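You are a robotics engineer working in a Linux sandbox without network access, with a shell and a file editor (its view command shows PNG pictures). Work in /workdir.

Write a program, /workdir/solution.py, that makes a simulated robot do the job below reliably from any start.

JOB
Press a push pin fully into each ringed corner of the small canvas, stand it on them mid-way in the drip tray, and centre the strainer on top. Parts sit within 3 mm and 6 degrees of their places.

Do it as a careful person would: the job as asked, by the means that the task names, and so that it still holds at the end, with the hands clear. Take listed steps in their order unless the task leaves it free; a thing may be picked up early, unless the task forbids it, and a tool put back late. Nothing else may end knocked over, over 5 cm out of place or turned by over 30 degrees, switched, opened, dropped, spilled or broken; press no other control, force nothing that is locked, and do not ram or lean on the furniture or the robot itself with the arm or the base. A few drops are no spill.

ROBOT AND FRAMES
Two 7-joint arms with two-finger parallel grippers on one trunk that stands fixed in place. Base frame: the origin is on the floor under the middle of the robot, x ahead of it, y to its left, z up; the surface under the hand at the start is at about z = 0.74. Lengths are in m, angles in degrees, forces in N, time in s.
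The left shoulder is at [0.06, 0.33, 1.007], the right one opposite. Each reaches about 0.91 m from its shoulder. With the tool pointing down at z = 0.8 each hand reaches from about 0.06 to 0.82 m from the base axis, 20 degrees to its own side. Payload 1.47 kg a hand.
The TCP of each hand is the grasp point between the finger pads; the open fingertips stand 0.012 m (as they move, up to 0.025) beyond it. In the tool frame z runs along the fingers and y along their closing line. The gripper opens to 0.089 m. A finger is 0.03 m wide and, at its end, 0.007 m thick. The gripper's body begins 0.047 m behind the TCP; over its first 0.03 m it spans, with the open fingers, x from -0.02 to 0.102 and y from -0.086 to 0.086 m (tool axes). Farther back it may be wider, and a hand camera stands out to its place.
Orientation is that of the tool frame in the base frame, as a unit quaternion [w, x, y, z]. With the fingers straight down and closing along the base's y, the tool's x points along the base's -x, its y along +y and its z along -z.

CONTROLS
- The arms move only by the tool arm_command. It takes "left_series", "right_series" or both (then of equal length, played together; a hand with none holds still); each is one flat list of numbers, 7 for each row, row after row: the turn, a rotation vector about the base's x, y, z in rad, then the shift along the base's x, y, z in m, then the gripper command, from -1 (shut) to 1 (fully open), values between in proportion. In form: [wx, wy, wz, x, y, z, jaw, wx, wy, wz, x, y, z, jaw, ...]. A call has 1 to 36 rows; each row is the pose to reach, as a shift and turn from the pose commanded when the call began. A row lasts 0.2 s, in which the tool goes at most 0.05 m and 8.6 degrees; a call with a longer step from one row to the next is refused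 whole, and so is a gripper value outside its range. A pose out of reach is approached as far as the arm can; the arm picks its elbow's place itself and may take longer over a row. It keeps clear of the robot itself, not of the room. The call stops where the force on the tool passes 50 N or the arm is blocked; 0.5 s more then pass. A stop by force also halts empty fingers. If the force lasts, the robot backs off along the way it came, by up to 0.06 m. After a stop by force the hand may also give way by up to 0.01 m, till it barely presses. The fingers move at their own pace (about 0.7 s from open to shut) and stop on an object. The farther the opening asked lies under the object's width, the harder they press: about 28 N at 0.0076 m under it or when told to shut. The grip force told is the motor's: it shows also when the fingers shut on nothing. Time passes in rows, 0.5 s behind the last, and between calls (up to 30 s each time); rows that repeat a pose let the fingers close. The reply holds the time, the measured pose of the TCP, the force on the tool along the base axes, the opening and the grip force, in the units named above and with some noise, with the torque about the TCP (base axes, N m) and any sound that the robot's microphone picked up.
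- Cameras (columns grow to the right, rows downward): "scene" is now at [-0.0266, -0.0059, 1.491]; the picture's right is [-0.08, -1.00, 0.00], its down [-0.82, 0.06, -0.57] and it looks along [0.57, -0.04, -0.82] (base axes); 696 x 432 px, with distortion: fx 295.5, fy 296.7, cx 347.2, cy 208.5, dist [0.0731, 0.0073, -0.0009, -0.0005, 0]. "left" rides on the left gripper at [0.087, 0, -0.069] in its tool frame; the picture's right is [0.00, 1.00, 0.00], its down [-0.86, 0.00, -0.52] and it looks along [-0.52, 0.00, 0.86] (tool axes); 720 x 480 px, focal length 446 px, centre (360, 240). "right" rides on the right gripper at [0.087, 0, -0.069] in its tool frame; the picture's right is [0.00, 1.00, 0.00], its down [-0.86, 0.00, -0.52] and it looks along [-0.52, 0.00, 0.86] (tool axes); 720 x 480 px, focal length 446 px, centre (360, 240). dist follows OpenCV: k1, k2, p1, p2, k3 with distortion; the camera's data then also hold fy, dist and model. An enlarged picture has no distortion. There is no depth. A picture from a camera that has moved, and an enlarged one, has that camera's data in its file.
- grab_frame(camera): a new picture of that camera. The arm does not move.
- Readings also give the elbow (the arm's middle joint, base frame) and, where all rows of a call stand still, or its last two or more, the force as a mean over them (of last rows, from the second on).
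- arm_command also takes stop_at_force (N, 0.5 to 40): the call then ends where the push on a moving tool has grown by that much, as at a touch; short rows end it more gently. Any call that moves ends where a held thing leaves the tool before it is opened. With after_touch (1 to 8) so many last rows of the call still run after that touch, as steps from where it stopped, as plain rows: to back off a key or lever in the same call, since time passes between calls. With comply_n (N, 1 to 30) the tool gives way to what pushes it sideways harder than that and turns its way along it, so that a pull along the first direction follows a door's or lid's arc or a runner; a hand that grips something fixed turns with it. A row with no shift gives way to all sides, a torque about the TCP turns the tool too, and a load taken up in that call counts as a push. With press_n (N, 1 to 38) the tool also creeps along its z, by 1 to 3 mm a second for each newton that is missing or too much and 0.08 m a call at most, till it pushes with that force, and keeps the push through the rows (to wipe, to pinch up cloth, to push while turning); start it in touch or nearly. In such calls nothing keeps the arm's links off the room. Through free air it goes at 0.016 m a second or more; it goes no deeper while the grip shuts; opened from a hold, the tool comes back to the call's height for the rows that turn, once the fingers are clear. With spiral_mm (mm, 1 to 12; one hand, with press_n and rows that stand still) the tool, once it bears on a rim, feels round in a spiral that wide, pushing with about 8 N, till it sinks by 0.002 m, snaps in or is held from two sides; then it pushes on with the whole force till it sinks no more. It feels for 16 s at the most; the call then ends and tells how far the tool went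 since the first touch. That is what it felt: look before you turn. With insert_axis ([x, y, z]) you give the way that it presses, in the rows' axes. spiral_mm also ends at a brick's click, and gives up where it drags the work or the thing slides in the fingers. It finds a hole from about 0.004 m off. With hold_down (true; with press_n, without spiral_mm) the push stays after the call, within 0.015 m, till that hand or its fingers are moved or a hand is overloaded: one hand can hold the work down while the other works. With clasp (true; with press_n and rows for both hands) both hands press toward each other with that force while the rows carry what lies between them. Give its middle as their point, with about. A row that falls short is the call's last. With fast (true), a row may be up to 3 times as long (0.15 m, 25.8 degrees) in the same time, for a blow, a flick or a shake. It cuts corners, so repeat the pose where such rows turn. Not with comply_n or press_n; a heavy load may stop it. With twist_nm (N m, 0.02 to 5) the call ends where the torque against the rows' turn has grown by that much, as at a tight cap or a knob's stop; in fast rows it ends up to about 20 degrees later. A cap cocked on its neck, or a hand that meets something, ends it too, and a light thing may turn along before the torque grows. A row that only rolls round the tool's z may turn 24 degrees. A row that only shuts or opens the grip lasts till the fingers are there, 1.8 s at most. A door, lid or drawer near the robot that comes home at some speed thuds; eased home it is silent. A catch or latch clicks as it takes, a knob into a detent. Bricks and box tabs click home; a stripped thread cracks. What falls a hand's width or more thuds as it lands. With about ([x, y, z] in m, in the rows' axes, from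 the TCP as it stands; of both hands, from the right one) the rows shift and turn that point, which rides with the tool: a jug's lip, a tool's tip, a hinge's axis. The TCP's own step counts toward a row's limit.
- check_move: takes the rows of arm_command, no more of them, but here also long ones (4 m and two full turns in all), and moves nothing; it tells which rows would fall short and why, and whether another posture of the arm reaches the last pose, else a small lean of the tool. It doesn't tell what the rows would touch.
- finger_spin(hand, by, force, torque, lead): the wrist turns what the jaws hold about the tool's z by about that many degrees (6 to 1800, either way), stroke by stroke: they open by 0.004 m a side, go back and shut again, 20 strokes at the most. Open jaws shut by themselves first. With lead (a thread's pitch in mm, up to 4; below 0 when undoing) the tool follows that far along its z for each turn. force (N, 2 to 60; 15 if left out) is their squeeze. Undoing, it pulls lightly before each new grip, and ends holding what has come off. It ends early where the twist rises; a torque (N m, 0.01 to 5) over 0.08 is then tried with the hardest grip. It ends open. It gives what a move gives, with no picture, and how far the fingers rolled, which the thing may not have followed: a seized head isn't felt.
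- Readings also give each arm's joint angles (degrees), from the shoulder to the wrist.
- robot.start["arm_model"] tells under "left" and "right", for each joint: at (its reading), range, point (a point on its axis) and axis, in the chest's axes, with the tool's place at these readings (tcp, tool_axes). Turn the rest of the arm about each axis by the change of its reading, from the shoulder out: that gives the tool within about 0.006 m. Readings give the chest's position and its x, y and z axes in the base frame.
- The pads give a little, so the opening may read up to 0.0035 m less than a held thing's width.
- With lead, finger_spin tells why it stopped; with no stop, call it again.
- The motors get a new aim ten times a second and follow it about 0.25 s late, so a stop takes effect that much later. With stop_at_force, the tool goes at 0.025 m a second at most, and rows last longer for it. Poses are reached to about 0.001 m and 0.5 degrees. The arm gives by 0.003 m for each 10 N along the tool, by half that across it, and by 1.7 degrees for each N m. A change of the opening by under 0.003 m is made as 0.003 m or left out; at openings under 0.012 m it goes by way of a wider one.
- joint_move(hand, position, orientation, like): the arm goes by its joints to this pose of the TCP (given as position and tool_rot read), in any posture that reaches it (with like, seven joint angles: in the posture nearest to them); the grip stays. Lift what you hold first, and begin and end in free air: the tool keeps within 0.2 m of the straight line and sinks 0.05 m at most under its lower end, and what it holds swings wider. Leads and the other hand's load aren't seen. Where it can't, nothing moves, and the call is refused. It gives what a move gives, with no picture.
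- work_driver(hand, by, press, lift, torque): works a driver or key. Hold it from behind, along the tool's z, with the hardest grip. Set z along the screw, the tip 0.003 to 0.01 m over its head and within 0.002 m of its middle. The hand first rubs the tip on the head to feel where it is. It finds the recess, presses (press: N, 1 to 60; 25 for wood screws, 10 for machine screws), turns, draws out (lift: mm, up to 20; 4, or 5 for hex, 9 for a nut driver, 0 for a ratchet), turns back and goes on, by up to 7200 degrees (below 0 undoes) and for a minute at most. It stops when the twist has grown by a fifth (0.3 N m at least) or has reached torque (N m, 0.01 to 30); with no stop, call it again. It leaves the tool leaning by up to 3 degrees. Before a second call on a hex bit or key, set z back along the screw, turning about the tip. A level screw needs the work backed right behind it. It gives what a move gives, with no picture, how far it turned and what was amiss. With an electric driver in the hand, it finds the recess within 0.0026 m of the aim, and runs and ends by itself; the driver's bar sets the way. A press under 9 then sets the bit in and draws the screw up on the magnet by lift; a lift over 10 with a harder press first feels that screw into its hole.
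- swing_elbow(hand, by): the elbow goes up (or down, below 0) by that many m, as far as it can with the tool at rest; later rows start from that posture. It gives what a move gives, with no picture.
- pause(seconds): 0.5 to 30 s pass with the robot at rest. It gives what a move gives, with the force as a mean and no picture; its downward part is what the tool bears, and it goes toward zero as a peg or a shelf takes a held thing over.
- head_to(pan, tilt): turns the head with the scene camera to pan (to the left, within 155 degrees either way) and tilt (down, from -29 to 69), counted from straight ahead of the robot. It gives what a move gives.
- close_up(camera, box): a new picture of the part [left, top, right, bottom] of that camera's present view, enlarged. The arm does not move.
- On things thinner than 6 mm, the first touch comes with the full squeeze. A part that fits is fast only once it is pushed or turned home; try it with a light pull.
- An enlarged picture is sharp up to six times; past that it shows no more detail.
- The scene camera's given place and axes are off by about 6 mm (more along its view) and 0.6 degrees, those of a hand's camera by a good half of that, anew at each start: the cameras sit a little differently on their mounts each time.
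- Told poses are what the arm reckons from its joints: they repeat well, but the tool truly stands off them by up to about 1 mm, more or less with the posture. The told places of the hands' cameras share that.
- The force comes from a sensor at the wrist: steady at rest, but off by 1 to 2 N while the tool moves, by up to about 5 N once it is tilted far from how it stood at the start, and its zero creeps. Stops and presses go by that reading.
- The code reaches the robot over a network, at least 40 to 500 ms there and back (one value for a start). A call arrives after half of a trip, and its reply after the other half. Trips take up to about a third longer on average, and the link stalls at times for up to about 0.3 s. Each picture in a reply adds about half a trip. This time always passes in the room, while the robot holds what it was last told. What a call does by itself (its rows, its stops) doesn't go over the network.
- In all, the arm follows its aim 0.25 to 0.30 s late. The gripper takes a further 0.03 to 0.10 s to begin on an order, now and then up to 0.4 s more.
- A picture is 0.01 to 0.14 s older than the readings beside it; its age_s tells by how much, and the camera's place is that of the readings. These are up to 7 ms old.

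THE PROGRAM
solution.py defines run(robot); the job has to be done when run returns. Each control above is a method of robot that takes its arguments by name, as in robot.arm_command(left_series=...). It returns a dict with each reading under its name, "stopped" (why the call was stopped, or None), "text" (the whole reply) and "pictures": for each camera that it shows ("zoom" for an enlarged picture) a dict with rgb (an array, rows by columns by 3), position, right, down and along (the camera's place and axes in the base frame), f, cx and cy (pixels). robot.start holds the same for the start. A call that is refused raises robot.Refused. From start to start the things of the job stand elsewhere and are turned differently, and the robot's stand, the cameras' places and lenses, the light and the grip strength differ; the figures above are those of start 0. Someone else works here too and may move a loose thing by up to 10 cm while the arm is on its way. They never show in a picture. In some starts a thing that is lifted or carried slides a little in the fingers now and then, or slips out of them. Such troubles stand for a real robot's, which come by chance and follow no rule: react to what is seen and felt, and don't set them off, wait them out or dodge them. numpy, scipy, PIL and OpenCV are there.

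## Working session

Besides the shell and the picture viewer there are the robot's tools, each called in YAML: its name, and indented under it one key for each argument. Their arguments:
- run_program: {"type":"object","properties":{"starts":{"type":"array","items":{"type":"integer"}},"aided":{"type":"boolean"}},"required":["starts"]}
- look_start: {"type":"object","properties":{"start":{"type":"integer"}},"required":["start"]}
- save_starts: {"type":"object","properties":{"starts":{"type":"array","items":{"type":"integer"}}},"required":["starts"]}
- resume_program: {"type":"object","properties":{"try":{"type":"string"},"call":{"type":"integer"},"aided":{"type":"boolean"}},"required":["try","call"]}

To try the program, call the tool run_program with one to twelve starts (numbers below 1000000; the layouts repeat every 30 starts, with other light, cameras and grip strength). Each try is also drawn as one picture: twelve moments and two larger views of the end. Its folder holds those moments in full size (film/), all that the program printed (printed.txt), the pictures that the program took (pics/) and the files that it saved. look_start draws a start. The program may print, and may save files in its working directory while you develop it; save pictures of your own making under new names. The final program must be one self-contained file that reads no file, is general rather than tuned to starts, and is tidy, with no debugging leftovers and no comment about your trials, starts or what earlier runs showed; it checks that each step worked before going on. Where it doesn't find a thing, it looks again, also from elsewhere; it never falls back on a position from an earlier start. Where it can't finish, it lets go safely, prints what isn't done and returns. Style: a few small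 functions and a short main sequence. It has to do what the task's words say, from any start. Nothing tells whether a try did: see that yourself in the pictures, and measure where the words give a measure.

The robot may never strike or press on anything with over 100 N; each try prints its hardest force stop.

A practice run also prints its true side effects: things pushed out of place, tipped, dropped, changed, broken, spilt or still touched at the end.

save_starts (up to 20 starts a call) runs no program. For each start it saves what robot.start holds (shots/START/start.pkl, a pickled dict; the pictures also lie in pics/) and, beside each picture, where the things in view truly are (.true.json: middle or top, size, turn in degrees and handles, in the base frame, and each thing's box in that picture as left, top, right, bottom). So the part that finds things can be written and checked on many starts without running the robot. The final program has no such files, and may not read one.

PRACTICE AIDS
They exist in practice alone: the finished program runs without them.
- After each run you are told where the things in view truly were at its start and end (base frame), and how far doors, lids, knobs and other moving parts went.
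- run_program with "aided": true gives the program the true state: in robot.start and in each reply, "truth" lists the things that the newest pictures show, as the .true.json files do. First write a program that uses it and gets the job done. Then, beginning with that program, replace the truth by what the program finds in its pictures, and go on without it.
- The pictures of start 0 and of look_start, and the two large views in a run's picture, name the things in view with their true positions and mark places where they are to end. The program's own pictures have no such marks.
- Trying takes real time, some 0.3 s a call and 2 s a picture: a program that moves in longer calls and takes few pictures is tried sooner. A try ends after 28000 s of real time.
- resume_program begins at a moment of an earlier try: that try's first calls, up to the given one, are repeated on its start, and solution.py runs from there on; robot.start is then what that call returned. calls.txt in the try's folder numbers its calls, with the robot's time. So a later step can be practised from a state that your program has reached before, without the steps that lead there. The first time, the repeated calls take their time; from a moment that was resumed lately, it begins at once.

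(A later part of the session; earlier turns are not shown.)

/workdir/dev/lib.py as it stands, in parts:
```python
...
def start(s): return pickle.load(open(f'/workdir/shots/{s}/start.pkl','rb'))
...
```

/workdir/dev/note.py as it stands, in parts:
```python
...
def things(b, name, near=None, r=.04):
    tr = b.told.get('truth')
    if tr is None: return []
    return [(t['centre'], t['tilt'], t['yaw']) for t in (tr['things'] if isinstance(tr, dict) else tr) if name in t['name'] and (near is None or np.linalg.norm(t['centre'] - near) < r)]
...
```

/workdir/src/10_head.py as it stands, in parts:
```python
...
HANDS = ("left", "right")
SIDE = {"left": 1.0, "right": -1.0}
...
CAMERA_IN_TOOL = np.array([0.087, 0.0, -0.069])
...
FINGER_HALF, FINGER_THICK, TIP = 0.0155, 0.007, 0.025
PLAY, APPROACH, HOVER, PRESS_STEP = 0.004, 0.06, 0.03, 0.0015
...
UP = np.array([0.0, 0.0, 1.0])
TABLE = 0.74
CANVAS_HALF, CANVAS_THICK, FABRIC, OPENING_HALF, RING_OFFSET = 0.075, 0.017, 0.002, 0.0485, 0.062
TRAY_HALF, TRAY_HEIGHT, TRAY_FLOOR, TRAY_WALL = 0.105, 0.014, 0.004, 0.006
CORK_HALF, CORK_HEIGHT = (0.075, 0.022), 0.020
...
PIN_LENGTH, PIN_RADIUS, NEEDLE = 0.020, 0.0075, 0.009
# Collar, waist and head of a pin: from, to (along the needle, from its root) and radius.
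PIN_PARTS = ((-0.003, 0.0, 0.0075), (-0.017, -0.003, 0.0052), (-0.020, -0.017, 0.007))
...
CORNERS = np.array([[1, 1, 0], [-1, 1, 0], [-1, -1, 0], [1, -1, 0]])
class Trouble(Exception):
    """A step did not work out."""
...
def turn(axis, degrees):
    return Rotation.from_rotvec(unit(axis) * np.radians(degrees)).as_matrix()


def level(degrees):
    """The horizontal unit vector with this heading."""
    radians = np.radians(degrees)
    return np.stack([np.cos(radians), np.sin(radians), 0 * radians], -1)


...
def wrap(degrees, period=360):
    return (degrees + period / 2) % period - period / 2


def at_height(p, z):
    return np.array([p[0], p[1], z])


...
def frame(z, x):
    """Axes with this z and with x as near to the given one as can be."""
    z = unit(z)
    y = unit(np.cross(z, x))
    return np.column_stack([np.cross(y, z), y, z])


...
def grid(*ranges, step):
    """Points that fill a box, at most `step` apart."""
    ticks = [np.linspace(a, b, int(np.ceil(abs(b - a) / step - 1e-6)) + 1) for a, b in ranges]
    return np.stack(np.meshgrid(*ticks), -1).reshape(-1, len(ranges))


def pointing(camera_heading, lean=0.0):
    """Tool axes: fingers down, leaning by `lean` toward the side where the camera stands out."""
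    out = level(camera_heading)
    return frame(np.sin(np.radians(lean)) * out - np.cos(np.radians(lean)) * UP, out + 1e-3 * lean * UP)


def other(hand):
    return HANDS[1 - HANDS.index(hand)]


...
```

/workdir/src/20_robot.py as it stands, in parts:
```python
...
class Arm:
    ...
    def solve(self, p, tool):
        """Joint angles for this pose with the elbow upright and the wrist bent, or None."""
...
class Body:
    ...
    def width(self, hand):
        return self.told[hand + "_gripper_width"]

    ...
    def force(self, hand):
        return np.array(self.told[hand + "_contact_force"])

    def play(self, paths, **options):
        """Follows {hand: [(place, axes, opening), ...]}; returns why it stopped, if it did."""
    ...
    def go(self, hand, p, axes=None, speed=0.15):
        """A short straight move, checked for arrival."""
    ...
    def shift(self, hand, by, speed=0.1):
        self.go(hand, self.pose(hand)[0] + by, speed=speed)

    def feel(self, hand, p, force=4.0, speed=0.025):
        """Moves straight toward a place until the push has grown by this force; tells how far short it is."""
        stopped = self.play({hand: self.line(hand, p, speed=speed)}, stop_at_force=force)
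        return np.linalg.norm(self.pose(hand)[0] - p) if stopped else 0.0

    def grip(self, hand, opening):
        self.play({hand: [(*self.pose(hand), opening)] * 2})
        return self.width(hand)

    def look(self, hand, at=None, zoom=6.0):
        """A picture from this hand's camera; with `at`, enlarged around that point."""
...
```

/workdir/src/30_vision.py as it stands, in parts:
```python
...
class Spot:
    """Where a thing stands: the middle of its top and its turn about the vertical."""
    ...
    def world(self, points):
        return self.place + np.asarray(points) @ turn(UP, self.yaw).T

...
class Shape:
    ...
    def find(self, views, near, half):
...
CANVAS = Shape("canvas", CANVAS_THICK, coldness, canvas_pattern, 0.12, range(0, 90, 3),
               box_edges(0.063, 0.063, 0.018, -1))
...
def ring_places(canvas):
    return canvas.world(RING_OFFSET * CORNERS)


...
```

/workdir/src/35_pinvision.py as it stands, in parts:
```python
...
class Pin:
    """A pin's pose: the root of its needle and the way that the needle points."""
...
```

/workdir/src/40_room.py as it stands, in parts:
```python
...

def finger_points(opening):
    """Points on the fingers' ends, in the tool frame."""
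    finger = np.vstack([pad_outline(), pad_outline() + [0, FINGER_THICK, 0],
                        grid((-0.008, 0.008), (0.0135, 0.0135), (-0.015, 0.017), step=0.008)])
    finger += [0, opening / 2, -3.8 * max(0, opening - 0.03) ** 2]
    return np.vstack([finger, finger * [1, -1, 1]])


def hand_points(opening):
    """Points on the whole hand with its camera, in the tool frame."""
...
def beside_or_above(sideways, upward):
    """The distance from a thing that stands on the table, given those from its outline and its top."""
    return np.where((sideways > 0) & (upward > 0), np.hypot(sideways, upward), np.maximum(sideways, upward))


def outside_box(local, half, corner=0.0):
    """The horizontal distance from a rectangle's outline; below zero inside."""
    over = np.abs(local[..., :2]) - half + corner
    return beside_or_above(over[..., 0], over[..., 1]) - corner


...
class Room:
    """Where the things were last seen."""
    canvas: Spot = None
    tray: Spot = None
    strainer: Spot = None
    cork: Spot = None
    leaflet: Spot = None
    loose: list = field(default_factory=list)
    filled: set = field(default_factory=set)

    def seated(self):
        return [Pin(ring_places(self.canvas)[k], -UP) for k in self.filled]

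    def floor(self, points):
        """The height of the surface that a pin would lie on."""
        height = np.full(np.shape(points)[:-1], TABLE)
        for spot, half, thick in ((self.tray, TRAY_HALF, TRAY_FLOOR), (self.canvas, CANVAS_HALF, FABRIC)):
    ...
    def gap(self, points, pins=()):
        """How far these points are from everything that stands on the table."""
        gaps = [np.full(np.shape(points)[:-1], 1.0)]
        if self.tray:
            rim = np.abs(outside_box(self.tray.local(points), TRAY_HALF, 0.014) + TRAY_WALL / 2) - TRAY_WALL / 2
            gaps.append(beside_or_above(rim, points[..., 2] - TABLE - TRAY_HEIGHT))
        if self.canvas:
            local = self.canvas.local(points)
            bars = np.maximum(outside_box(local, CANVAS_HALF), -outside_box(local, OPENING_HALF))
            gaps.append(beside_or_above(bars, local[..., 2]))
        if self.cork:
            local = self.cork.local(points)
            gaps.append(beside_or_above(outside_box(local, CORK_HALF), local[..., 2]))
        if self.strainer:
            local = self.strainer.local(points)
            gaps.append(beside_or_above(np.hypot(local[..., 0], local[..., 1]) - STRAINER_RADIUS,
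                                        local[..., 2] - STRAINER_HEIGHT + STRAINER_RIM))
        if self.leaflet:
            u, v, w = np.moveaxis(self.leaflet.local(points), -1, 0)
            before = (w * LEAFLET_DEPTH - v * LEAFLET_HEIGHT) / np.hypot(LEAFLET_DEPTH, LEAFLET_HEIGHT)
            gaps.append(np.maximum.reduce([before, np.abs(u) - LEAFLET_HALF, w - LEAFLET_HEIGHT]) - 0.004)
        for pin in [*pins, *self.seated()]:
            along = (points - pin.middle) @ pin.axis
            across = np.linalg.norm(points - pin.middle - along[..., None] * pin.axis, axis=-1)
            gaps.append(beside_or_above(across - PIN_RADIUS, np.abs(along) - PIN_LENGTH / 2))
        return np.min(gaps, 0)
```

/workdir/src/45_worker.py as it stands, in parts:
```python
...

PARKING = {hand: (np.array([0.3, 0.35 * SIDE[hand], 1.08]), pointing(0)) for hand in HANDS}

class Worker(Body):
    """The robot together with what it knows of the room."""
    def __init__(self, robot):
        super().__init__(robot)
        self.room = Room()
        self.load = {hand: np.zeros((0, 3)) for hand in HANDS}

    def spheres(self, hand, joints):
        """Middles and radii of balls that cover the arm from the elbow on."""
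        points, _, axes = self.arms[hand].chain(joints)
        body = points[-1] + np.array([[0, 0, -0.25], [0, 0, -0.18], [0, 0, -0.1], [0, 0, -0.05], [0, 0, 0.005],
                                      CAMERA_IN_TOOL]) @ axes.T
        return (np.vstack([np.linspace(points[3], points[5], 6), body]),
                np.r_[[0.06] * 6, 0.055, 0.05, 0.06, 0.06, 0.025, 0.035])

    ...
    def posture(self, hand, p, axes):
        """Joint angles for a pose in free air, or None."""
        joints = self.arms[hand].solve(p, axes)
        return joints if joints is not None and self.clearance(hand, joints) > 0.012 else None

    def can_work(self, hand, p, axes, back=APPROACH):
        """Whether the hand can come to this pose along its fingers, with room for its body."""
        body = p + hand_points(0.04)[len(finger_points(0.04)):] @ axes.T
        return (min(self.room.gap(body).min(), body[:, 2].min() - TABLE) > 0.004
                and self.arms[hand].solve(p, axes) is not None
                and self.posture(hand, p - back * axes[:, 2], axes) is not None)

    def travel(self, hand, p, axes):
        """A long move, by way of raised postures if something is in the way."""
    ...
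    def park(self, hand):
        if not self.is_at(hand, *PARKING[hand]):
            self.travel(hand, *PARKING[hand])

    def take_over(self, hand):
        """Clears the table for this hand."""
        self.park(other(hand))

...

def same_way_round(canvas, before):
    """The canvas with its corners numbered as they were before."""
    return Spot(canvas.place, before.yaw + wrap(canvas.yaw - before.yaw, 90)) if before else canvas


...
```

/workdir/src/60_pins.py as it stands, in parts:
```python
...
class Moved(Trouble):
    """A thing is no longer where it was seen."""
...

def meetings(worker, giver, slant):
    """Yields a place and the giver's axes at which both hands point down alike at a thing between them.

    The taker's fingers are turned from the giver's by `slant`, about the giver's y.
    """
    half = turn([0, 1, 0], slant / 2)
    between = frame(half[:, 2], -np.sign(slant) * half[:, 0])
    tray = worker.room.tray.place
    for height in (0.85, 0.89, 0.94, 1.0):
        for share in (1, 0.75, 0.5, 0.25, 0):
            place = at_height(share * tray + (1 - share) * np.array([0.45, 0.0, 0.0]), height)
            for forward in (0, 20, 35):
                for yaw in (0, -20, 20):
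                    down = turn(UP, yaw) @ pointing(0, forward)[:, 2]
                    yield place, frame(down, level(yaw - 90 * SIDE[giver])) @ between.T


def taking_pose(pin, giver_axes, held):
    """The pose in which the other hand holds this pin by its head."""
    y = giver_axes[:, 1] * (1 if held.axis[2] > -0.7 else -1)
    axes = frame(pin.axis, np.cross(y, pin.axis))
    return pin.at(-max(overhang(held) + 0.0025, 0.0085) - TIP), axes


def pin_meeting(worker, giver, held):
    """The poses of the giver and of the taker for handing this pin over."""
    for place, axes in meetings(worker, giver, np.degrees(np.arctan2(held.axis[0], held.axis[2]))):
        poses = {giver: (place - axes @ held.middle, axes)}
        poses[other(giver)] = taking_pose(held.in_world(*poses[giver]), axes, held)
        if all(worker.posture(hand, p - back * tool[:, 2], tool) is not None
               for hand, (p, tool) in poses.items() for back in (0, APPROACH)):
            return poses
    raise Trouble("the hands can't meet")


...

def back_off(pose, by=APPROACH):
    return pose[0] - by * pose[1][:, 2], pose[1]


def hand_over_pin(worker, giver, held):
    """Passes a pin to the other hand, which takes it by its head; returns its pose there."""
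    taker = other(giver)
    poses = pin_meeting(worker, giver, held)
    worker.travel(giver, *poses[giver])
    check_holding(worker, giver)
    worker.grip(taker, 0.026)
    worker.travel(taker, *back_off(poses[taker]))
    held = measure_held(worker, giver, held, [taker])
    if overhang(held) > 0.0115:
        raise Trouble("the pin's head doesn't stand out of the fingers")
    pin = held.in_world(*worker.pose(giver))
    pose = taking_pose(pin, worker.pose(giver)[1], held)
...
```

```bash
cd /workdir && cat dev/ov2.py; python3 dev/ov2.py; cat shots/0/pics/*scene*.true.json | head -c 3500; ls runs/*.png | tail -3
```

```text
import pickle,json,numpy as np,cv2
ab={'cork block':'cork','drip tray':'tray','large push pin':'pin','pouring strainer':'str','small white canvas':'cv','canvas leaflet':'leaf'}
for s in range(0,30):
    th={}
    for c in ['scene','left','right']:
        for t in json.load(open(f'shots/{s}/pics/000_{c}.true.json'))['things']:
            th[(t['name'],tuple(t['centre']))]=t
    print(s,' '.join(f"{ab[t['name']]}({t['centre'][0]:.2f},{t['centre'][1]:.2f}|{t['yaw']:.0f}"+(f"|T{t['tilt']}" if t['tilt'] not in(0,92) or ('pin' in t['name'] and t['tilt']==0) else '')+")" for k,t in sorted(th.items()) if t['name'] in ab))
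0 cork(0.55,0.15|-45) tray(0.68,-0.04|-45) pin(0.51,0.11|-121) pin(0.61,-0.10|-146) pin(0.64,0.18|140) pin(0.69,0.06|120) str(0.66,-0.30|119) cv(0.42,0.02|-154)
1 leaf(0.52,0.46|-2) cork(0.39,0.20|0) tray(0.60,0.15|0) pin(0.50,0.03|148) pin(0.52,0.01|30) pin(0.56,0.11|-173) pin(0.59,0.17|134) str(0.70,0.00|-7) cv(0.37,0.04|-179)
2 leaf(0.64,0.34|-11) cork(0.48,0.10|0) tray(0.70,0.05|0) pin(0.58,0.12|-31) pin(0.59,0.07|163) pin(0.63,0.01|116) pin(0.69,-0.04|98) str(0.78,-0.12|-131) cv(0.48,-0.09|-15)
3 leaf(0.56,0.37|-5) cork(0.39,0.15|0) tray(0.60,0.10|0) pin(0.38,0.21|56) pin(0.46,0.20|-29) pin(0.56,0.06|-89) pin(0.57,-0.09|123) str(0.64,-0.06|-102) cv(0.38,-0.01|90)
4 leaf(0.81,0.23|-49) cork(0.55,0.15|-45) tray(0.68,-0.04|-45) pin(0.48,0.07|14) pin(0.58,0.24|63) pin(0.65,0.02|61) pin(0.65,-0.13|4) str(0.54,-0.13|174) cv(0.41,0.01|142)
5 leaf(0.57,0.36|-5) cork(0.43,0.15|0) tray(0.66,0.10|0) pin(0.52,-0.11|178) pin(0.57,-0.14|-47) pin(0.58,0.13|-166) pin(0.63,0.13|-176) str(0.71,-0.07|9) cv(0.41,0.00|-105)
6 leaf(0.83,0.14|-58) cork(0.55,0.08|-45) tray(0.68,-0.11|-45) pin(0.47,0.11|97) pin(0.59,-0.13|-49) pin(0.63,-0.06|-76) pin(0.65,0.08|-152) str(0.57,-0.27|-107) cv(0.43,-0.04|-123)
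7 leaf(0.60,0.41|5) cork(0.48,0.15|0) tray(0.70,0.10|0) pin(0.56,0.03|-43) pin(0.66,0.14|108) pin(0.67,-0.14|100) pin(0.67,0.07|109) str(0.64,-0.07|-174) cv(0.48,-0.03|2)
8 leaf(0.55,0.35|-7) cork(0.39,0.10|0) tray(0.60,0.05|0) pin(0.45,-0.01|98|T180) pin(0.48,0.14|-161) pin(0.57,-0.17|-17) pin(0.59,0.03|-44) str(0.69,-0.13|60) cv(0.36,-0.08|-94)
9 leaf(0.62,0.36|-3) cork(0.48,0.15|0) tray(0.70,0.10|0) pin(0.62,-0.04|16) pin(0.62,0.13|25) pin(0.67,0.04|-127) pin(0.69,0.15|90) str(0.74,-0.06|166) cv(0.50,-0.02|3)
10 leaf(0.55,0.32|1) cork(0.39,0.10|0) tray(0.60,0.05|0) pin(0.47,0.04|-70) pin(0.55,0.08|83) pin(0.56,-0.07|122) pin(0.65,-0.07|-117) str(0.69,-0.15|-138) cv(0.39,-0.09|108)
11 leaf(0.49,0.38|2) cork(0.34,0.15|0) tray(0.56,0.10|0) pin(0.30,0.25|-102) pin(0.42,-0.13|-115) pin(0.43,0.04|179) pin(0.46,-0.04|176) str(0.66,-0.07|155) cv(0.31,0.02|96)
12 leaf(0.55,0.31|1) cork(0.43,0.10|0) tray(0.66,0.05|0) pin(0.33,0.18|-136) pin(0.52,0.06|-105) pin(0.59,0.13|-87) pin(0.65,0.10|145) str(0.65,-0.14|50) cv(0.41,-0.02|-1)
13 leaf(0.52,0.32|-2) cork(0.39,0.10|0) tray(0.60,0.05|0) pin(0.41,-0.15|106) pin(0.45,0.17|126) pin(0.48,0.15|-146) pin(0.53,0.12|-178) str(0.65,-0.14|-173) cv(0.40,-0.05|-2)
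14 leaf(0.82,0.16|-42) cork(0.55,0.08|-45) tray(0.68,-0.11|-45) pin(0.44,0.10|-120) pin(0.51,0.18|-86) pin(0.55,0.03|-171) pin(0.61,0.15|68) str(0.54,-0.21|71) cv(0.41,-0.06|29)
15 leaf(0.81,0.22|-53) cork(0.55,0.15|-45) tray(0.68,-0.04|-45) pin(0.50,-0.18|166) pin(0.52,0.23|-92) pin(0.65,0.04|-159) pin(0.71,0.05|100) str(0.64,-0.27|52) cv(0.44,0.06|141)
16 leaf(0.55,0.41|-5) cork(0.43,0.15|0) tray(0.66,0.10|0) pin(0.36,0.22|28) pin(0.52,0.19|-18) pin(0.60,0.05|-45) pin(0.64,0.02|-180) str(0.60,-0.08|24) cv(0.43,-0.03|-165)
17 leaf(0.58,0.38|-2) cork(0.43,0.15|0) tray(0.66,0.10|0) pin(0.46,0.20|46) pin(0.51,0.11|-12|T180) pin(0.57,0.12|-90|T59) pin(0.67,0.02|169) str(0.65,-0.08|110) cv(0.44,0.00|1)
18 leaf(0.50,0.35|1) cork(0.39,0.10|0) tray(0.60,0.05|0) pin(0.48,0.16|-50) pin(0.48,-0.09|-87) pin(0.53,0.13|94) pin(0.59,-0.03|-70) str(0.62,-0.15|-8) cv(0.37,-0.05|137)
19 leaf(0.64,0.40|1) cork(0.48,0.15|0) pin(0.45,0.25|129) pin(0.57,0.10|87) pin(0.60,-0.10|34) pin(0.61,0.02|-79|T4) str(0.71,-0.06|-119) cv(0.48,-0.04|11)
20 cork(0.55,0.08|-45) tray(0.68,-0.11|-45) pin(0.50,-0.09|160) pin(0.54,-0.15|-167) pin(0.58,0.22|156) pin(0.60,0.16|-176) str(0.55,-0.21|151) cv(0.43,-0.03|136)
21 leaf(0.84,0.18|-50) cork(0.55,0.15|-45) tray(0.68,-0.04|-45) pin(0.52,0.25|10) pin(0.62,0.17|26) pin(0.63,0.03|-138) pin(0.64,-0.07|-79) str(0.51,-0.12|175) cv(0.42,0.03|-109)
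22 leaf(0.57,0.38|9) cork(0.39,0.15|0) tray(0.60,0.10|0) pin(0.30,0.21|-52) pin(0.36,0.09|-175) pin(0.51,-0.03|-129) pin(0.59,-0.09|-178) str(0.65,-0.07|-116) cv(0.38,-0.02|75)
23 leaf(0.63,0.32|1) cork(0.48,0.10|0) tray(0.70,0.05|0) pin(0.41,0.17|-4) pin(0.43,0.17|-61) pin(0.50,-0.17|49) pin(0.62,-0.08|-65) str(0.84,-0.12|140) cv(0.47,-0.05|-8)
24 leaf(0.81,0.17|-37) cork(0.55,0.08|-45) tray(0.68,-0.11|-45) pin(0.58,0.14|-82) pin(0.65,-0.02|154) pin(0.69,-0.06|172) pin(0.71,0.06|-147) str(0.48,-0.17|-4) cv(0.41,-0.04|-49)
25 leaf(0.51,0.37|11) cork(0.39,0.15|0) tray(0.60,0.10|0) pin(0.29,0.06|53) pin(0.53,0.06|50) pin(0.54,-0.07|-30) pin(0.55,0.17|-171) str(0.57,-0.12|-24) cv(0.39,-0.02|-96)
26 leaf(0.57,0.39|-3) cork(0.39,0.15|0) tray(0.60,0.10|0) pin(0.37,0.09|-92) pin(0.48,0.16|90) pin(0.52,-0.09|61) pin(0.56,0.08|105) str(0.67,-0.09|-30) cv(0.36,-0.02|87)
27 cork(0.55,0.08|-45) tray(0.68,-0.11|-45) pin(0.37,0.05|-54) pin(0.62,0.01|153) pin(0.64,-0.06|151) pin(0.66,-0.10|166) str(0.57,-0.26|176) cv(0.47,-0.01|-139)
28 leaf(0.66,0.39|-5) cork(0.48,0.15|0) tray(0.70,0.10|0) pin(0.45,0.25|-160) pin(0.46,0.20|-112) pin(0.59,0.04|-156) pin(0.62,0.08|19) str(0.65,-0.08|113) cv(0.46,-0.01|-93)
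29 cork(0.62,0.08|-45) pin(0.58,0.02|-98) pin(0.73,-0.11|50) pin(0.74,0.11|126) pin(0.76,-0.01|61) str(0.66,-0.28|-30) cv(0.48,-0.04|22)
{"time_s": 0.0, "things": [{"name": "small white canvas", "centre": [0.416, 0.024, 0.748], "size": [0.15, 0.15, 0.017], "yaw": -154.0, "tilt": 0, "foot_top_z": [0.74, 0.757], "box": [291, 201, 360, 264]}, {"name": "pouring strainer", "centre": [0.657, -0.296, 0.757], "size": [0.054, 0.053, 0.034], "yaw": 119.0, "tilt": 0, "foot_top_z": [0.74, 0.774], "box": [408, 155, 425, 169]}, {"name": "large push pin", "centre": [0.692, 0.063, 0.751], "size": [0.015, 0.015, 0.029], "yaw": 120.0, "tilt": 92, "foot_top_z": [0.74, 0.762], "box": [307, 157, 313, 165]}, {"name": "large push pin", "centre": [0.614, -0.099, 0.751], "size": [0.015, 0.015, 0.029], "yaw": -146.0, "tilt": 92, "foot_top_z": [0.74, 0.762], "box": [355, 173, 363, 180]}, {"name": "large push pin", "centre": [0.635, 0.179, 0.747], "size": [0.015, 0.015, 0.029], "yaw": 140.0, "tilt": 92, "foot_top_z": [0.736, 0.758], "box": [271, 173, 279, 180]}, {"name": "large push pin", "centre": [0.513, 0.114, 0.747], "size": [0.015, 0.015, 0.029], "yaw": -121.0, "tilt": 92, "foot_top_z": [0.736, 0.758], "box": [290, 202, 298, 211]}, {"name": "cork block", "centre": [0.553, 0.15, 0.75], "size": [0.15, 0.044, 0.02], "yaw": -45.0, "tilt": 0, "foot_top_z": [0.74, 0.76], "box": [259, 176, 305, 216]}, {"name": "drip tray", "centre": [0.677, -0.038, 0.747], "size": [0.21, 0.21, 0.014], "yaw": -45.0, "tilt": 0, "foot_top_z": [0.74, 0.754], "box": [298, 134, 381, 198]}, {"name": "medium divider", "centre": [0.776, -0.291, 0.775], "size": [0.092, 0.003, 0.058], "yaw": -45.0, "tilt": 0, "foot_top_z": [0.746, 0.804]}]}ls: cannot access 'runs/*.png': No such file or directory
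```

View /workdir/runs/015_start9/film.png

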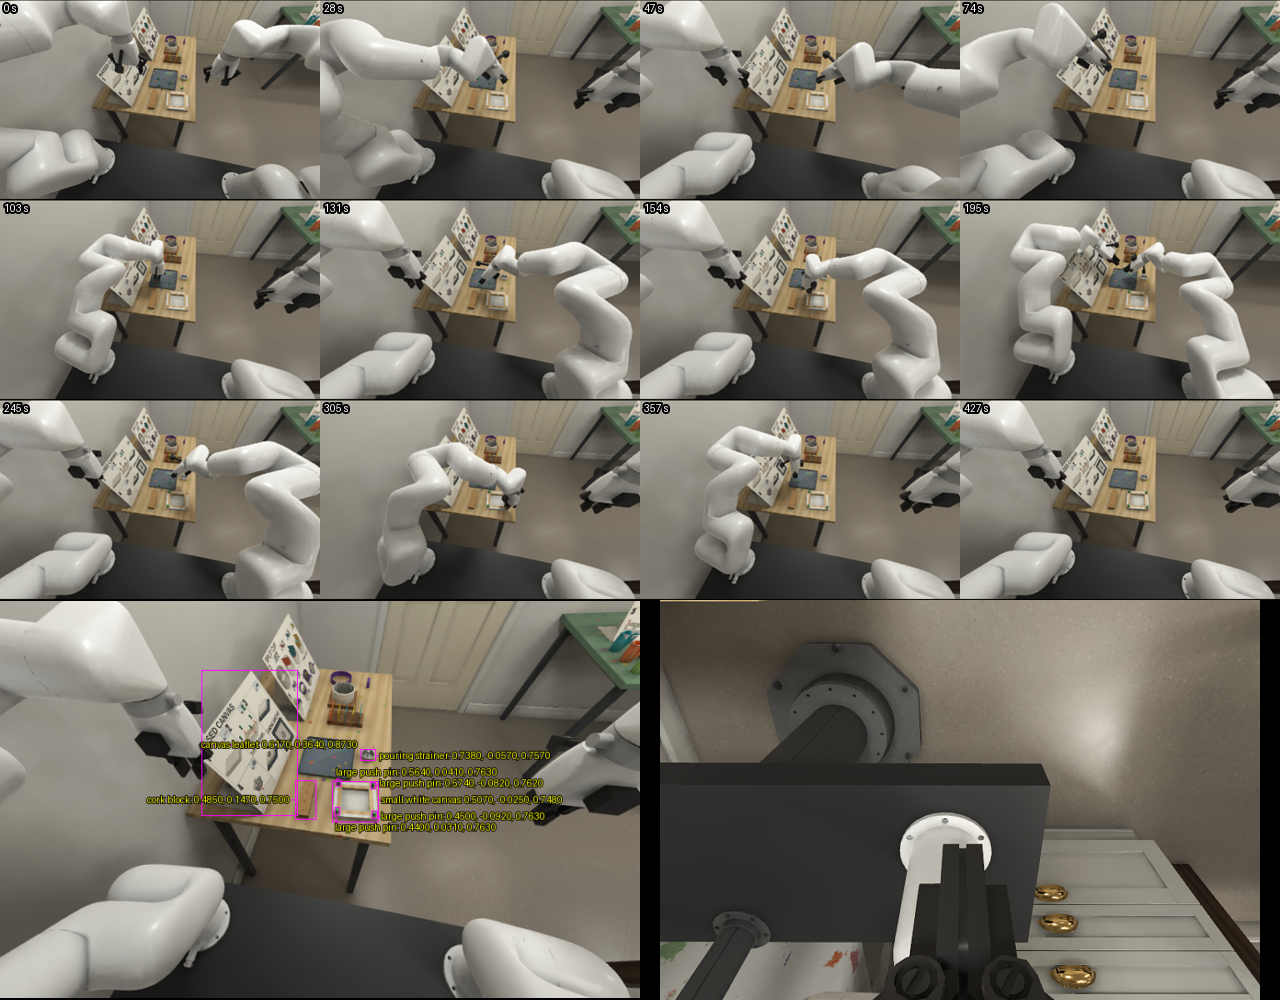

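```bash
cd /workdir && python3 - <<'E'
import re
def sub(f,a,b):
    s=open(f).read(); assert s.count(a)==1,(f,a,s.count(a)); open(f,'w').write(s.replace(a,b))
# meetings refactor
s=open('src/60_pins.py').read()
a=s.index('def meetings('); b=s.index('def taking_pose(')
s=s[:a]+s[b:]
s=s.replace('''    for place, axes in meetings(worker, giver, np.degrees(np.arctan2(held.axis[0], held.axis[2]))):
        poses = {giver: (place - axes @ held.middle, axes)}
''','''    slant = np.degrees(np.arctan2(held.axis[0], held.axis[2]))
    half = turn([0, 1, 0], slant / 2)
    for place, meeting in meetings(giver, worker.room.tray.place, (0.85, 0.89, 0.94, 1.0)):
        axes = meeting @ frame(half[:, 2], -np.sign(slant) * half[:, 0]).T
        poses = {giver: (place - axes @ held.middle, axes)}
''')
s=s.replace('''def back_off(pose, by=APPROACH):
    return pose[0] - by * pose[1][:, 2], pose[1]


''','')
open('src/60_pins.py','w').write(s)
sub('src/45_worker.py','def same_way_round(','''def back_off(pose, by=APPROACH):
    return pose[0] - by * pose[1][:, 2], pose[1]


def meetings(giver, over, heights):
    """Yields places for the hands to meet at, with axes: z midway between their fingers, x toward the taker."""
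    for height in heights:
        for share in (1, 0.75, 0.5, 0.25, 0):
            place = at_height(share * over + (1 - share) * np.array([0.45, 0.0, 0.0]), height)
            for forward in (0, 20, 35):
                for yaw in (0, -20, 20):
                    down = turn(UP, yaw) @ pointing(0, forward)[:, 2]
                    yield place, frame(down, level(yaw - 90 * SIDE[giver]))


def same_way_round(''')
sub('src/45_worker.py','''        body = points[-1] + np.array([[0, 0, -0.25], [0, 0, -0.18], [0, 0, -0.1], [0, 0, -0.05], [0, 0, 0.005],
                                      CAMERA_IN_TOOL]) @ axes.T
        return (np.vstack([np.linspace(points[3], points[5], 6), body]),
                np.r_[[0.06] * 6, 0.055, 0.05, 0.06, 0.06, 0.025, 0.035])''','''        body = np.vstack([np.outer([-0.25, -0.18, -0.1, -0.05, 0.005], UP), CAMERA_IN_TOOL, self.load[hand]])
        return (np.vstack([np.linspace(points[3], points[5], 6), points[-1] + body @ axes.T]),
                np.r_[[0.06] * 6, 0.055, 0.05, 0.06, 0.06, 0.025, 0.035, [0.005] * len(self.load[hand])])''')
sub('src/40_room.py','''    leaflet: Spot = None
''','''    leaflet: Spot = None
    front: Spot = None
''')
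sub('src/40_room.py','''        return [Pin(ring_places(self.canvas)[k], -UP) for k in self.filled]''','''        return [Pin(ring_places(self.canvas)[k], -UP) for k in self.filled if self.canvas]''')
sub('src/40_room.py','''        if self.cork:
            local = self.cork.local(points)
            gaps.append(beside_or_above(outside_box(local, CORK_HALF), local[..., 2]))
''','''        for spot, half in ((self.cork, CORK_HALF), (self.front, CANVAS_HALF)):
            if spot:
                local = spot.local(points)
                gaps.append(beside_or_above(outside_box(local, half), local[..., 2]))
''')
sub('src/40_room.py','''    finger += [0, opening / 2, -3.8 * max(0, opening - 0.03) ** 2]''','''    finger += [0, opening / 2, tip_at(opening) - TIP]''')
sub('src/40_room.py','''def finger_points(''','''def tip_at(opening):
    """How far the fingertips stand beyond the TCP."""
    return TIP - 3.8 * max(0, opening - 0.03) ** 2


def finger_points(''')
E
cat > src/70_canvas.py <<'E'


# ---------------------------------------------------------------- turning the canvas over
# The canvas's own frame lies in the middle of its back, with z along the pins and x from the bar
# that the first hand lifts it by toward the edge that the second hand takes.

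BAR_DEPTH, EDGE_DEPTH = 0.011, 0.019
CANVAS_POINTS = np.vstack([grid((-CANVAS_HALF, CANVAS_HALF), (-CANVAS_HALF, CANVAS_HALF), (-CANVAS_THICK, 0), step=0.038),
                           RING_OFFSET * CORNERS + PIN_LENGTH * UP])
HEEL = np.array([-RING_OFFSET - PIN_PARTS[2][2], 0, PIN_LENGTH])


def bar_hold(sign):
    return np.array([-(CANVAS_HALF + OPENING_HALF) / 2, 0, TIP - BAR_DEPTH]), frame(-UP, [0, sign, 0])


def edge_hold(sign):
    return np.array([CANVAS_HALF + TIP - EDGE_DEPTH, 0, -CANVAS_THICK / 2]), frame([-1, 0, 0], [0, sign, 0])


def holding(canvas, hold):
    """The tool's pose for a hold on a canvas with this pose."""
    return canvas[0] + canvas[1] @ hold[0], canvas[1] @ hold[1]


def standing(middle, yaw, pitch):
    """The canvas's pose on its pins, raised by `pitch` on the side that lies toward `yaw`."""
    flat = frame(-UP, level(yaw))
    axes = turn(flat[:, 1], pitch) @ flat
    return at_height(middle, TABLE + TRAY_FLOOR + PIN_LENGTH) + (flat - axes) @ HEEL, axes


def lowering(middle, yaw, pitch, sign):
    """The path on which the lower finger lets the raised edge of the canvas down."""
    axes = holding(standing(middle, yaw, pitch), edge_hold(sign))[1]
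    below = np.sign(edge_hold(sign)[1][2, 1])
    path = []
    for done in np.linspace(0, 1, 20)[1:]:
        lowered = done * (pitch + 1.2)
        depth = EDGE_DEPTH - 0.008 * done
        opening = (CANVAS_THICK + 0.006 + depth * np.sin(np.radians(lowered))) / np.cos(np.radians(lowered))
        origin, tilted = standing(middle, yaw, pitch - lowered)
        pad = [0, below * opening / 2, tip_at(opening) - depth]
        path.append((origin + CANVAS_HALF * tilted[:, 0] - axes @ pad, axes, opening))
    return path


def can_lower(worker, hand, yaw, pitch, sign):
    path = lowering(worker.room.tray.place, yaw, pitch, sign)
    place, axes, opening = path[-1]
    points = place + hand_points(opening) @ axes.T
    return (min(worker.room.gap(points).min(), points[:, 2].min() - TABLE) > 0.005
            and worker.arms[hand].solve(place, axes) is not None
            and all(worker.posture(hand, p, axes) is not None
                    for p in (path[0][0] + 0.05 * UP, place + 0.025 * UP, back_off((place, axes))[0])))


def lowering_ways(worker, hands=HANDS[::-1], signs=(1, -1)):
    """Yields (hand, yaw, pitch, sign) for the ways to stand the canvas in the tray, the flattest first."""
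    for pitch in range(33, 58, 4):
        for hand in hands:
            for yaw in worker.room.tray.yaw + np.arange(4) * 90:
                yield from ((hand, yaw, pitch, sign) for sign in signs if can_lower(worker, hand, yaw, pitch, sign))


def canvas_meeting(worker, holds, giver, over):
    """The canvas's pose for passing from hand to hand, or None."""
    for place, meeting in meetings(giver, over, (0.88, 0.92, 0.97)):
        canvas = place, meeting @ frame([-1, 0, -1], [1, 0, -1])
        if worker.room.gap(place + CANVAS_POINTS @ canvas[1].T).min() > 0.02 and all(
                worker.posture(hand, *back_off(holding(canvas, hold), back)) is not None
                for hand, hold in holds.items() for back in (0, APPROACH)):
            return canvas
    return None


def plan_turning(worker):
    """The giver, the bar it lifts by (as a turn of the canvas's frame), both holds and the meeting."""
    canvas, worker.room.canvas = worker.room.canvas, None
    try:
        for taker, _, _, sign in lowering_ways(worker):
            giver = other(taker)
            lifts = [(spin, side) for spin in range(0, 360, 90) for side in (1, -1)
                     if worker.can_work(giver, *holding((canvas.place, turn(UP, canvas.yaw + spin)), bar_hold(side)))]
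            for spin, side in sorted(lifts, key=lambda lift: abs(wrap(canvas.yaw + lift[0] + 90 * SIDE[giver]))):
                holds = {giver: bar_hold(side), taker: edge_hold(sign)}
                meeting = canvas_meeting(worker, holds, giver, canvas.place)
                if meeting:
                    return giver, spin, holds, meeting
    finally:
        worker.room.canvas = canvas
    raise Trouble("the hands find no way to turn the canvas over")


def check_canvas_held(worker, hand, width):
    if abs(worker.width(hand) - width) > 0.005:
        raise Trouble(f"the {hand} hand doesn't hold the canvas")


def lift_canvas(worker, hand, spin, hold):
    """Takes the canvas up by one of its bars."""
    room = worker.room
    worker.grip(hand, 0.042)
    pose = holding((room.canvas.place, turn(UP, room.canvas.yaw + spin)), hold)
    worker.travel(hand, *back_off(pose, 0.12))
    seen = CANVAS.find([worker.look(hand)], room.canvas.place, 0.01)
    if not seen:
        raise Moved("the canvas is no longer where it was")
    note("canvas", room.canvas, seen)
    room.canvas = same_way_round(seen, room.canvas)
    pose = holding((room.canvas.place, turn(UP, room.canvas.yaw + spin)), hold)
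    worker.go(hand, *back_off(pose, 0.03))
    if worker.feel(hand, pose[0]) > 0.003:
        worker.go(hand, *back_off(pose))
        raise Trouble("the fingers met something on their way to the canvas")
    worker.grip(hand, 0.0)
    check_canvas_held(worker, hand, CANVAS_HALF - OPENING_HALF)
    room.canvas, worker.load[hand] = None, (CANVAS_POINTS - hold[0]) @ hold[1]
    worker.shift(hand, 0.01 * UP, speed=0.03)
    worker.shift(hand, 0.07 * UP)


def hand_over_canvas(worker, giver, holds, meeting):
    """Passes the canvas to the other hand, which takes the opposite edge between its pads."""
    taker = other(giver)
    worker.travel(giver, *holding(meeting, holds[giver]))
    worker.grip(taker, 0.05)
    pose = holding(meeting, holds[taker])
    worker.travel(taker, *back_off(pose))
    check_canvas_held(worker, giver, CANVAS_HALF - OPENING_HALF)
    peek(worker, taker, giver)
    worker.go(taker, *back_off(pose, 0.03))
    if worker.feel(taker, pose[0], 3.0) > 0.003:
        worker.go(taker, *back_off(pose))
        raise Trouble("the other hand missed the canvas's edge")
    worker.grip(taker, 0.0)
    check_canvas_held(worker, taker, CANVAS_THICK)
    worker.grip(giver, 0.045)
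    worker.load[giver], worker.load[taker] = NOTHING, (CANVAS_POINTS - holds[taker][0]) @ holds[taker][1]
    worker.go(giver, *back_off(worker.pose(giver), 0.08))
    peek(worker, taker, giver)


def stand_canvas(worker, hand, hold):
    """Sets the far pins down in the tray and lets the near edge down after them."""
    room, sign = worker.room, hold[1][1, 0]
    worker.take_over(hand)
    _, yaw, pitch, _ = next(lowering_ways(worker, [hand], [sign]))
    note("lower", hand, yaw, pitch, sign)
    place, axes = holding(standing(room.tray.place, yaw, pitch), hold)
    worker.travel(hand, place + 0.05 * UP, axes)
    check_canvas_held(worker, hand, CANVAS_THICK)
    peek(worker, hand)
    worker.go(hand, place + 0.015 * UP, axes, speed=0.06)
    worker.feel(hand, place - 0.004 * UP, 2.5, speed=0.012)
    note("touch", 1e3 * (worker.pose(hand)[0] - place), worker.force(hand), things(worker, "white canvas"))
    worker.play({hand: lowering(room.tray.place, yaw, pitch, sign)})
    peek(worker, hand)
    worker.load[hand] = NOTHING
    worker.go(hand, *back_off(worker.pose(hand)), speed=0.05)
    peek(worker, hand)
    room.front = Spot(at_height(room.tray.place, FRONT), room.tray.yaw)


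def turn_canvas_over(worker):
    for hand in HANDS:
        worker.park(hand)
    giver, spin, holds, meeting = plan_turning(worker)
    note("plan", giver, spin, meeting[0], meeting[1].round(2).tolist())
    lift_canvas(worker, giver, spin, holds[giver])
    hand_over_canvas(worker, giver, holds, meeting)
    stand_canvas(worker, other(giver), holds[other(giver)])
E
python3 - <<'E'
def sub(f,a,b):
    s=open(f).read(); assert s.count(a)==1,(f,a,s.count(a)); open(f,'w').write(s.replace(a,b))
sub('/workdir/src/45_worker.py','''{hand: np.zeros((0, 3)) for hand in HANDS}''','''{hand: NOTHING for hand in HANDS}''')
sub('/workdir/src/45_worker.py','''PARKING = {''','''NOTHING = np.zeros((0, 3))
PARKING = {''')
sub('/workdir/src/10_head.py','''# Collar, waist''','''FRONT = TABLE + TRAY_FLOOR + PIN_LENGTH + CANVAS_THICK
# Collar, waist''')
E
cat >> dev/note.py <<'E'
def peek(w, *hands):
    for h in hands: w.look(h)
    note('peek', hands, {h: (round(1e3*w.width(h),1), w.force(h).tolist()) for h in HANDS}, things(w, 'white canvas'))
E
cat > dev/t9.py <<'E'
exec(open('/workdir/dev/lib.py').read())
import time,sys
def note(*a,**k): pass
def truth_room(s):
    th={}
    for c in ['scene','left','right']:
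        for t in json.load(open(f'/workdir/shots/{s}/pics/000_{c}.true.json'))['things']: th[t['name']]=t
    def sp(n,z):
        t=th.get(n); return t and Spot(at_height(t['centre'],TABLE+z),t['yaw'])
    r=Room(sp('small white canvas',CANVAS_THICK),sp('drip tray',.013),sp('pouring strainer',.02),sp('cork block',.02))
    if r.tray is None: r.tray=Spot(at_height(r.cork.world([.22,-.045,0]),.753),r.cork.yaw)
    t=th.get('canvas leaflet')
    if t: r.leaflet=Spot(Spot(at_height(t['centre'],TABLE),t['yaw']).world([0,-.1,0]),t['yaw'])
    return r
class Fake:
    def __init__(s,st): s.start=st
def fake_worker(s):
    w=Worker(Fake(start(s))); w.room=truth_room(s)
    for h in HANDS: w.told[h+'_joint angles']=w.arms[h].solve(*PARKING[h])
    return w
if __name__=='__main__':
  print(start(0)['arm_model']['right']['range'])
  for s in range(30):
    w=fake_worker(s); t=time.time()
    try:
        g,spin,holds,m=plan_turning(w)
    except Trouble as e: print(s,e); continue
    c=w.room.canvas; w.room.canvas=None
    way=next(lowering_ways(w,[other(g)],[holds[other(g)][1][1,0]]))
    p=lowering(w.room.tray.place,*way[1:])[-1]
    print(s,g,wrap(c.yaw+spin),m[0],way,w.arms[way[0]].solve(*p[:2]).round(),w.arms[way[0]].solve(*holding(m,holds[way[0]])).round(),w.arms[g].solve(*holding(m,holds[g])).round(),round(time.time()-t,1))
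E
python3 dev/t9.py
```

```text
[[-175.0, 175.0], [-116.0, 118.0], [-175.0, 175.0], [-3.0, 181.0], [-175.0, 175.0], [-95.0, 178.0], [-175.0, 175.0]]
0 left -64.0 [0.416 0.024 0.88 ] ('right', np.float64(135.0), 57, np.float64(1.0)) [ 39.  50.  -0.  79. -41.  56.  19.] [ 25.  -7.  -0. 141.  64.  45. -22.] [ 21.   2.   0. 144.  74.  43. -41.] 0.9
1 left -89.0 [0.366 0.038 0.88 ] ('right', np.float64(180.0), 57, np.float64(1.0)) [ 49.  44.  -0.  91. -50.  32.  -1.] [ 32. -15.  -0. 148.  67.  40. -19.] [ 22.  -6.  -0. 154.  76.  42. -42.] 1.0
2 left -105.0 [ 0.476 -0.091  0.88 ] ('right', np.float64(180.0), 57, np.float64(1.0)) [ 35.  45.  -0.  91. -50.  24. -13.] [  5.  -2.   0. 133.  55.  59. -30.] [ 32.  18.   0. 123.  76.  38. -31.] 1.0
3 left -90.0 [ 0.378 -0.007  0.88 ] ('right', np.float64(180.0), 57, np.float64(1.0)) [ 45.  38.  -0. 101. -56.  27.   3.] [ 23. -17.  -0. 150.  63.  47. -22.] [ 29.  -1.  -0. 148.  81.  39. -41.] 0.7
4 left -128.0 [0.409 0.011 0.88 ] ('right', np.float64(135.0), 57, np.float64(1.0)) [ 39.  50.  -0.  79. -41.  56.  19.] [ 24. -10.  -0. 143.  64.  46. -23.] [ 23.   2.  -0. 144.  76.  42. -40.] 0.8
5 left -105.0 [0.415 0.    0.88 ] ('right', np.float64(180.0), 57, np.float64(1.0)) [ 42.  44.  -0.  92. -51.  28.  -6.] [ 22.  -9.  -0. 142.  63.  48. -23.] [ 25.   4.   0. 142.  77.  41. -40.] 1.1
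6 left -123.0 [ 0.433 -0.04   0.88 ] ('right', np.float64(135.0), 57, np.float64(1.0)) [ 33.  42.  -0.  93. -46.  48.  20.] [ 14.  -8.   0. 141.  59.  53. -26.] [ 29.   9.   0. 136.  78.  39. -37.] 0.9
7 left -88.0 [ 0.477 -0.026  0.88 ] ('right', np.float64(180.0), 57, np.float64(1.0)) [ 39.  51.  -0.  81. -45.  29. -15.] [ 14.   0.   0. 132.  59.  53. -25.] [ 24.  14.   0. 129.  73.  42. -35.] 0.7
8 left -94.0 [ 0.363 -0.077  0.88 ] ('right', np.float64(180.0), 57, np.float64(1.0)) [ 40.  33.  -0. 109. -63.  23.   6.] [  9. -24.  -0. 155.  57.  57. -27.] [ 41.   3.  -0. 143.  90.  32. -39.] 0.6
9 left -87.0 [ 0.502 -0.023  0.88 ] ('right', np.float64(180.0), 57, np.float64(1.0)) [ 39.  51.  -0.  81. -45.  29. -15.] [ 14.   4.   0. 127.  58.  54. -25.] [ 22.  17.   0. 125.  71.  44. -34.] 0.5
10 left -72.0 [ 0.386 -0.087  0.88 ] ('right', np.float64(180.0), 57, np.float64(1.0)) [ 40.  33.  -0. 109. -63.  23.   6.] [  7. -19.  -0. 151.  56.  58. -29.] [ 40.   7.   0. 139.  87.  33. -37.] 0.7
11 left -84.0 [0.312 0.023 0.88 ] ('right', np.float64(180.0), 57, np.float64(1.0)) [ 49.  33.  -0. 109. -60.  28.  10.] [ 36. -27.  -0. 159.  67.  39. -15.] [ 31. -15.  -0. 162.  83.  38. -41.] 0.7
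12 left -91.0 [ 0.411 -0.023  0.88 ] ('right', np.float64(180.0), 57, np.float64(1.0)) [ 38.  39.  -0. 101. -57.  23.  -3.] [ 18. -12.  -0. 144.  61.  50. -25.] [ 29.   5.  -0. 141.  79.  39. -39.] 0.6
13 left -92.0 [ 0.398 -0.054  0.88 ] ('right', np.float64(180.0), 57, np.float64(1.0)) [ 40.  33.  -0. 109. -63.  23.   6.] [ 13. -16.  -0. 148.  59.  54. -26.] [ 34.   5.   0. 140.  83.  36. -38.] 0.6
14 left -61.0 [ 0.407 -0.064  0.88 ] ('right', np.float64(135.0), 57, np.float64(1.0)) [ 33.  42.  -0.  93. -46.  48.  20.] [ 11. -14.  -0. 146.  58.  55. -28.] [ 35.   7.   0. 138.  83.  36. -37.] 0.5
15 left -129.0 [0.444 0.057 0.88 ] ('right', np.float64(135.0), 57, np.float64(1.0)) [ 39.  50.  -0.  79. -41.  56.  19.] [ 28.  -0.   0. 133.  65.  43. -20.] [ 14.   5.   0. 140.  69.  47. -41.] 0.7
16 left -75.0 [ 0.431 -0.025  0.88 ] ('right', np.float64(180.0), 57, np.float64(1.0)) [ 42.  44.  -0.  92. -51.  28.  -6.] [ 17.  -8.  -0. 141.  61.  51. -25.] [ 27.   8.   0. 138.  78.  40. -38.] 0.7
17 left -89.0 [0.438 0.    0.88 ] ('right', np.float64(180.0), 57, np.float64(1.0)) [ 42.  44.  -0.  92. -51.  28.  -6.] [ 20.  -5.   0. 138.  62.  49. -24.] [ 23.   7.   0. 138.  75.  42. -39.] 0.6
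18 left -133.0 [ 0.373 -0.049  0.88 ] ('right', np.float64(180.0), 57, np.float64(1.0)) [ 40.  33.  -0. 109. -63.  23.   6.] [ 15. -21.  -0. 153.  59.  52. -25.] [ 36.   2.  -0. 145.  86.  35. -39.] 0.6
19 left -79.0 [ 0.476 -0.043  0.88 ] ('right', np.float64(180.0), 57, np.float64(1.0)) [ 39.  51.  -0.  81. -45.  29. -15.] [ 12.  -1.   0. 133.  58.  55. -27.] [ 26.  15.   0. 128.  74.  41. -35.] 0.6
20 left -134.0 [ 0.429 -0.027  0.88 ] ('right', np.float64(135.0), 57, np.float64(1.0)) [ 33.  42.  -0.  93. -46.  48.  20.] [ 16.  -8.  -0. 141.  60.  51. -25.] [ 28.   7.   0. 138.  78.  40. -38.] 0.5
21 left -109.0 [0.424 0.034 0.88 ] ('right', np.float64(135.0), 57, np.float64(1.0)) [ 39.  49.  -0.  79. -41.  56.  19.] [ 26.  -5.  -0. 139.  65.  44. -21.] [ 19.   3.   0. 143.  73.  45. -41.] 0.7
22 left -105.0 [ 0.383 -0.022  0.88 ] ('right', np.float64(180.0), 57, np.float64(1.0)) [ 45.  38.  -0. 101. -56.  27.   3.] [ 20. -17.  -0. 150.  62.  49. -24.] [ 31.   1.  -0. 146.  82.  38. -40.] 0.6
23 left -98.0 [ 0.467 -0.046  0.88 ] ('right', np.float64(180.0), 57, np.float64(1.0)) [ 35.  45.  -0.  91. -49.  24. -13.] [ 12.  -2.   0. 134.  58.  54. -27.] [ 27.  14.   0. 129.  75.  40. -35.] 0.7
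24 left -49.0 [ 0.407 -0.042  0.88 ] ('right', np.float64(135.0), 57, np.float64(1.0)) [ 33.  42.  -0.  93. -46.  48.  20.] [ 15. -13.  -0. 146.  60.  52. -26.] [ 32.   6.  -0. 140.  81.  37. -38.] 0.6
25 left -96.0 [ 0.39  -0.024  0.88 ] ('right', np.float64(180.0), 57, np.float64(1.0)) [ 45.  38.  -0. 101. -56.  27.   3.] [ 19. -16.  -0. 148.  62.  50. -24.] [ 31.   2.  -0. 145.  82.  38. -40.] 0.7
26 left -93.0 [ 0.365 -0.018  0.88 ] ('right', np.float64(180.0), 57, np.float64(1.0)) [ 45.  38.  -0. 101. -56.  27.   3.] [ 22. -20.  -0. 153.  62.  48. -22.] [ 32.  -2.  -0. 149.  84.  37. -41.] 0.7
27 left -49.0 [ 0.466 -0.015  0.88 ] ('right', np.float64(135.0), 57, np.float64(1.0)) [ 33.  42.  -0.  93. -46.  48.  20.] [ 16.  -1.   0. 134.  60.  51. -25.] [ 23.  12.   0. 132.  74.  43. -37.] 0.5
28 left -93.0 [ 0.464 -0.014  0.88 ] ('right', np.float64(180.0), 57, np.float64(1.0)) [ 39.  51.  -0.  81. -45.  29. -15.] [ 17.  -2.   0. 134.  60.  51. -25.] [ 23.  11.   0. 133.  74.  43. -37.] 0.7
29 left -68.0 [ 0.483 -0.036  0.88 ] ('right', np.float64(135.0), 57, np.float64(1.0)) [ 30.  53.  -0.  73. -42.  52.  11.] [ 13.   1.   0. 131.  58.  54. -26.] [ 25.  15.   0. 127.  73.  42. -34.] 0.5
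```

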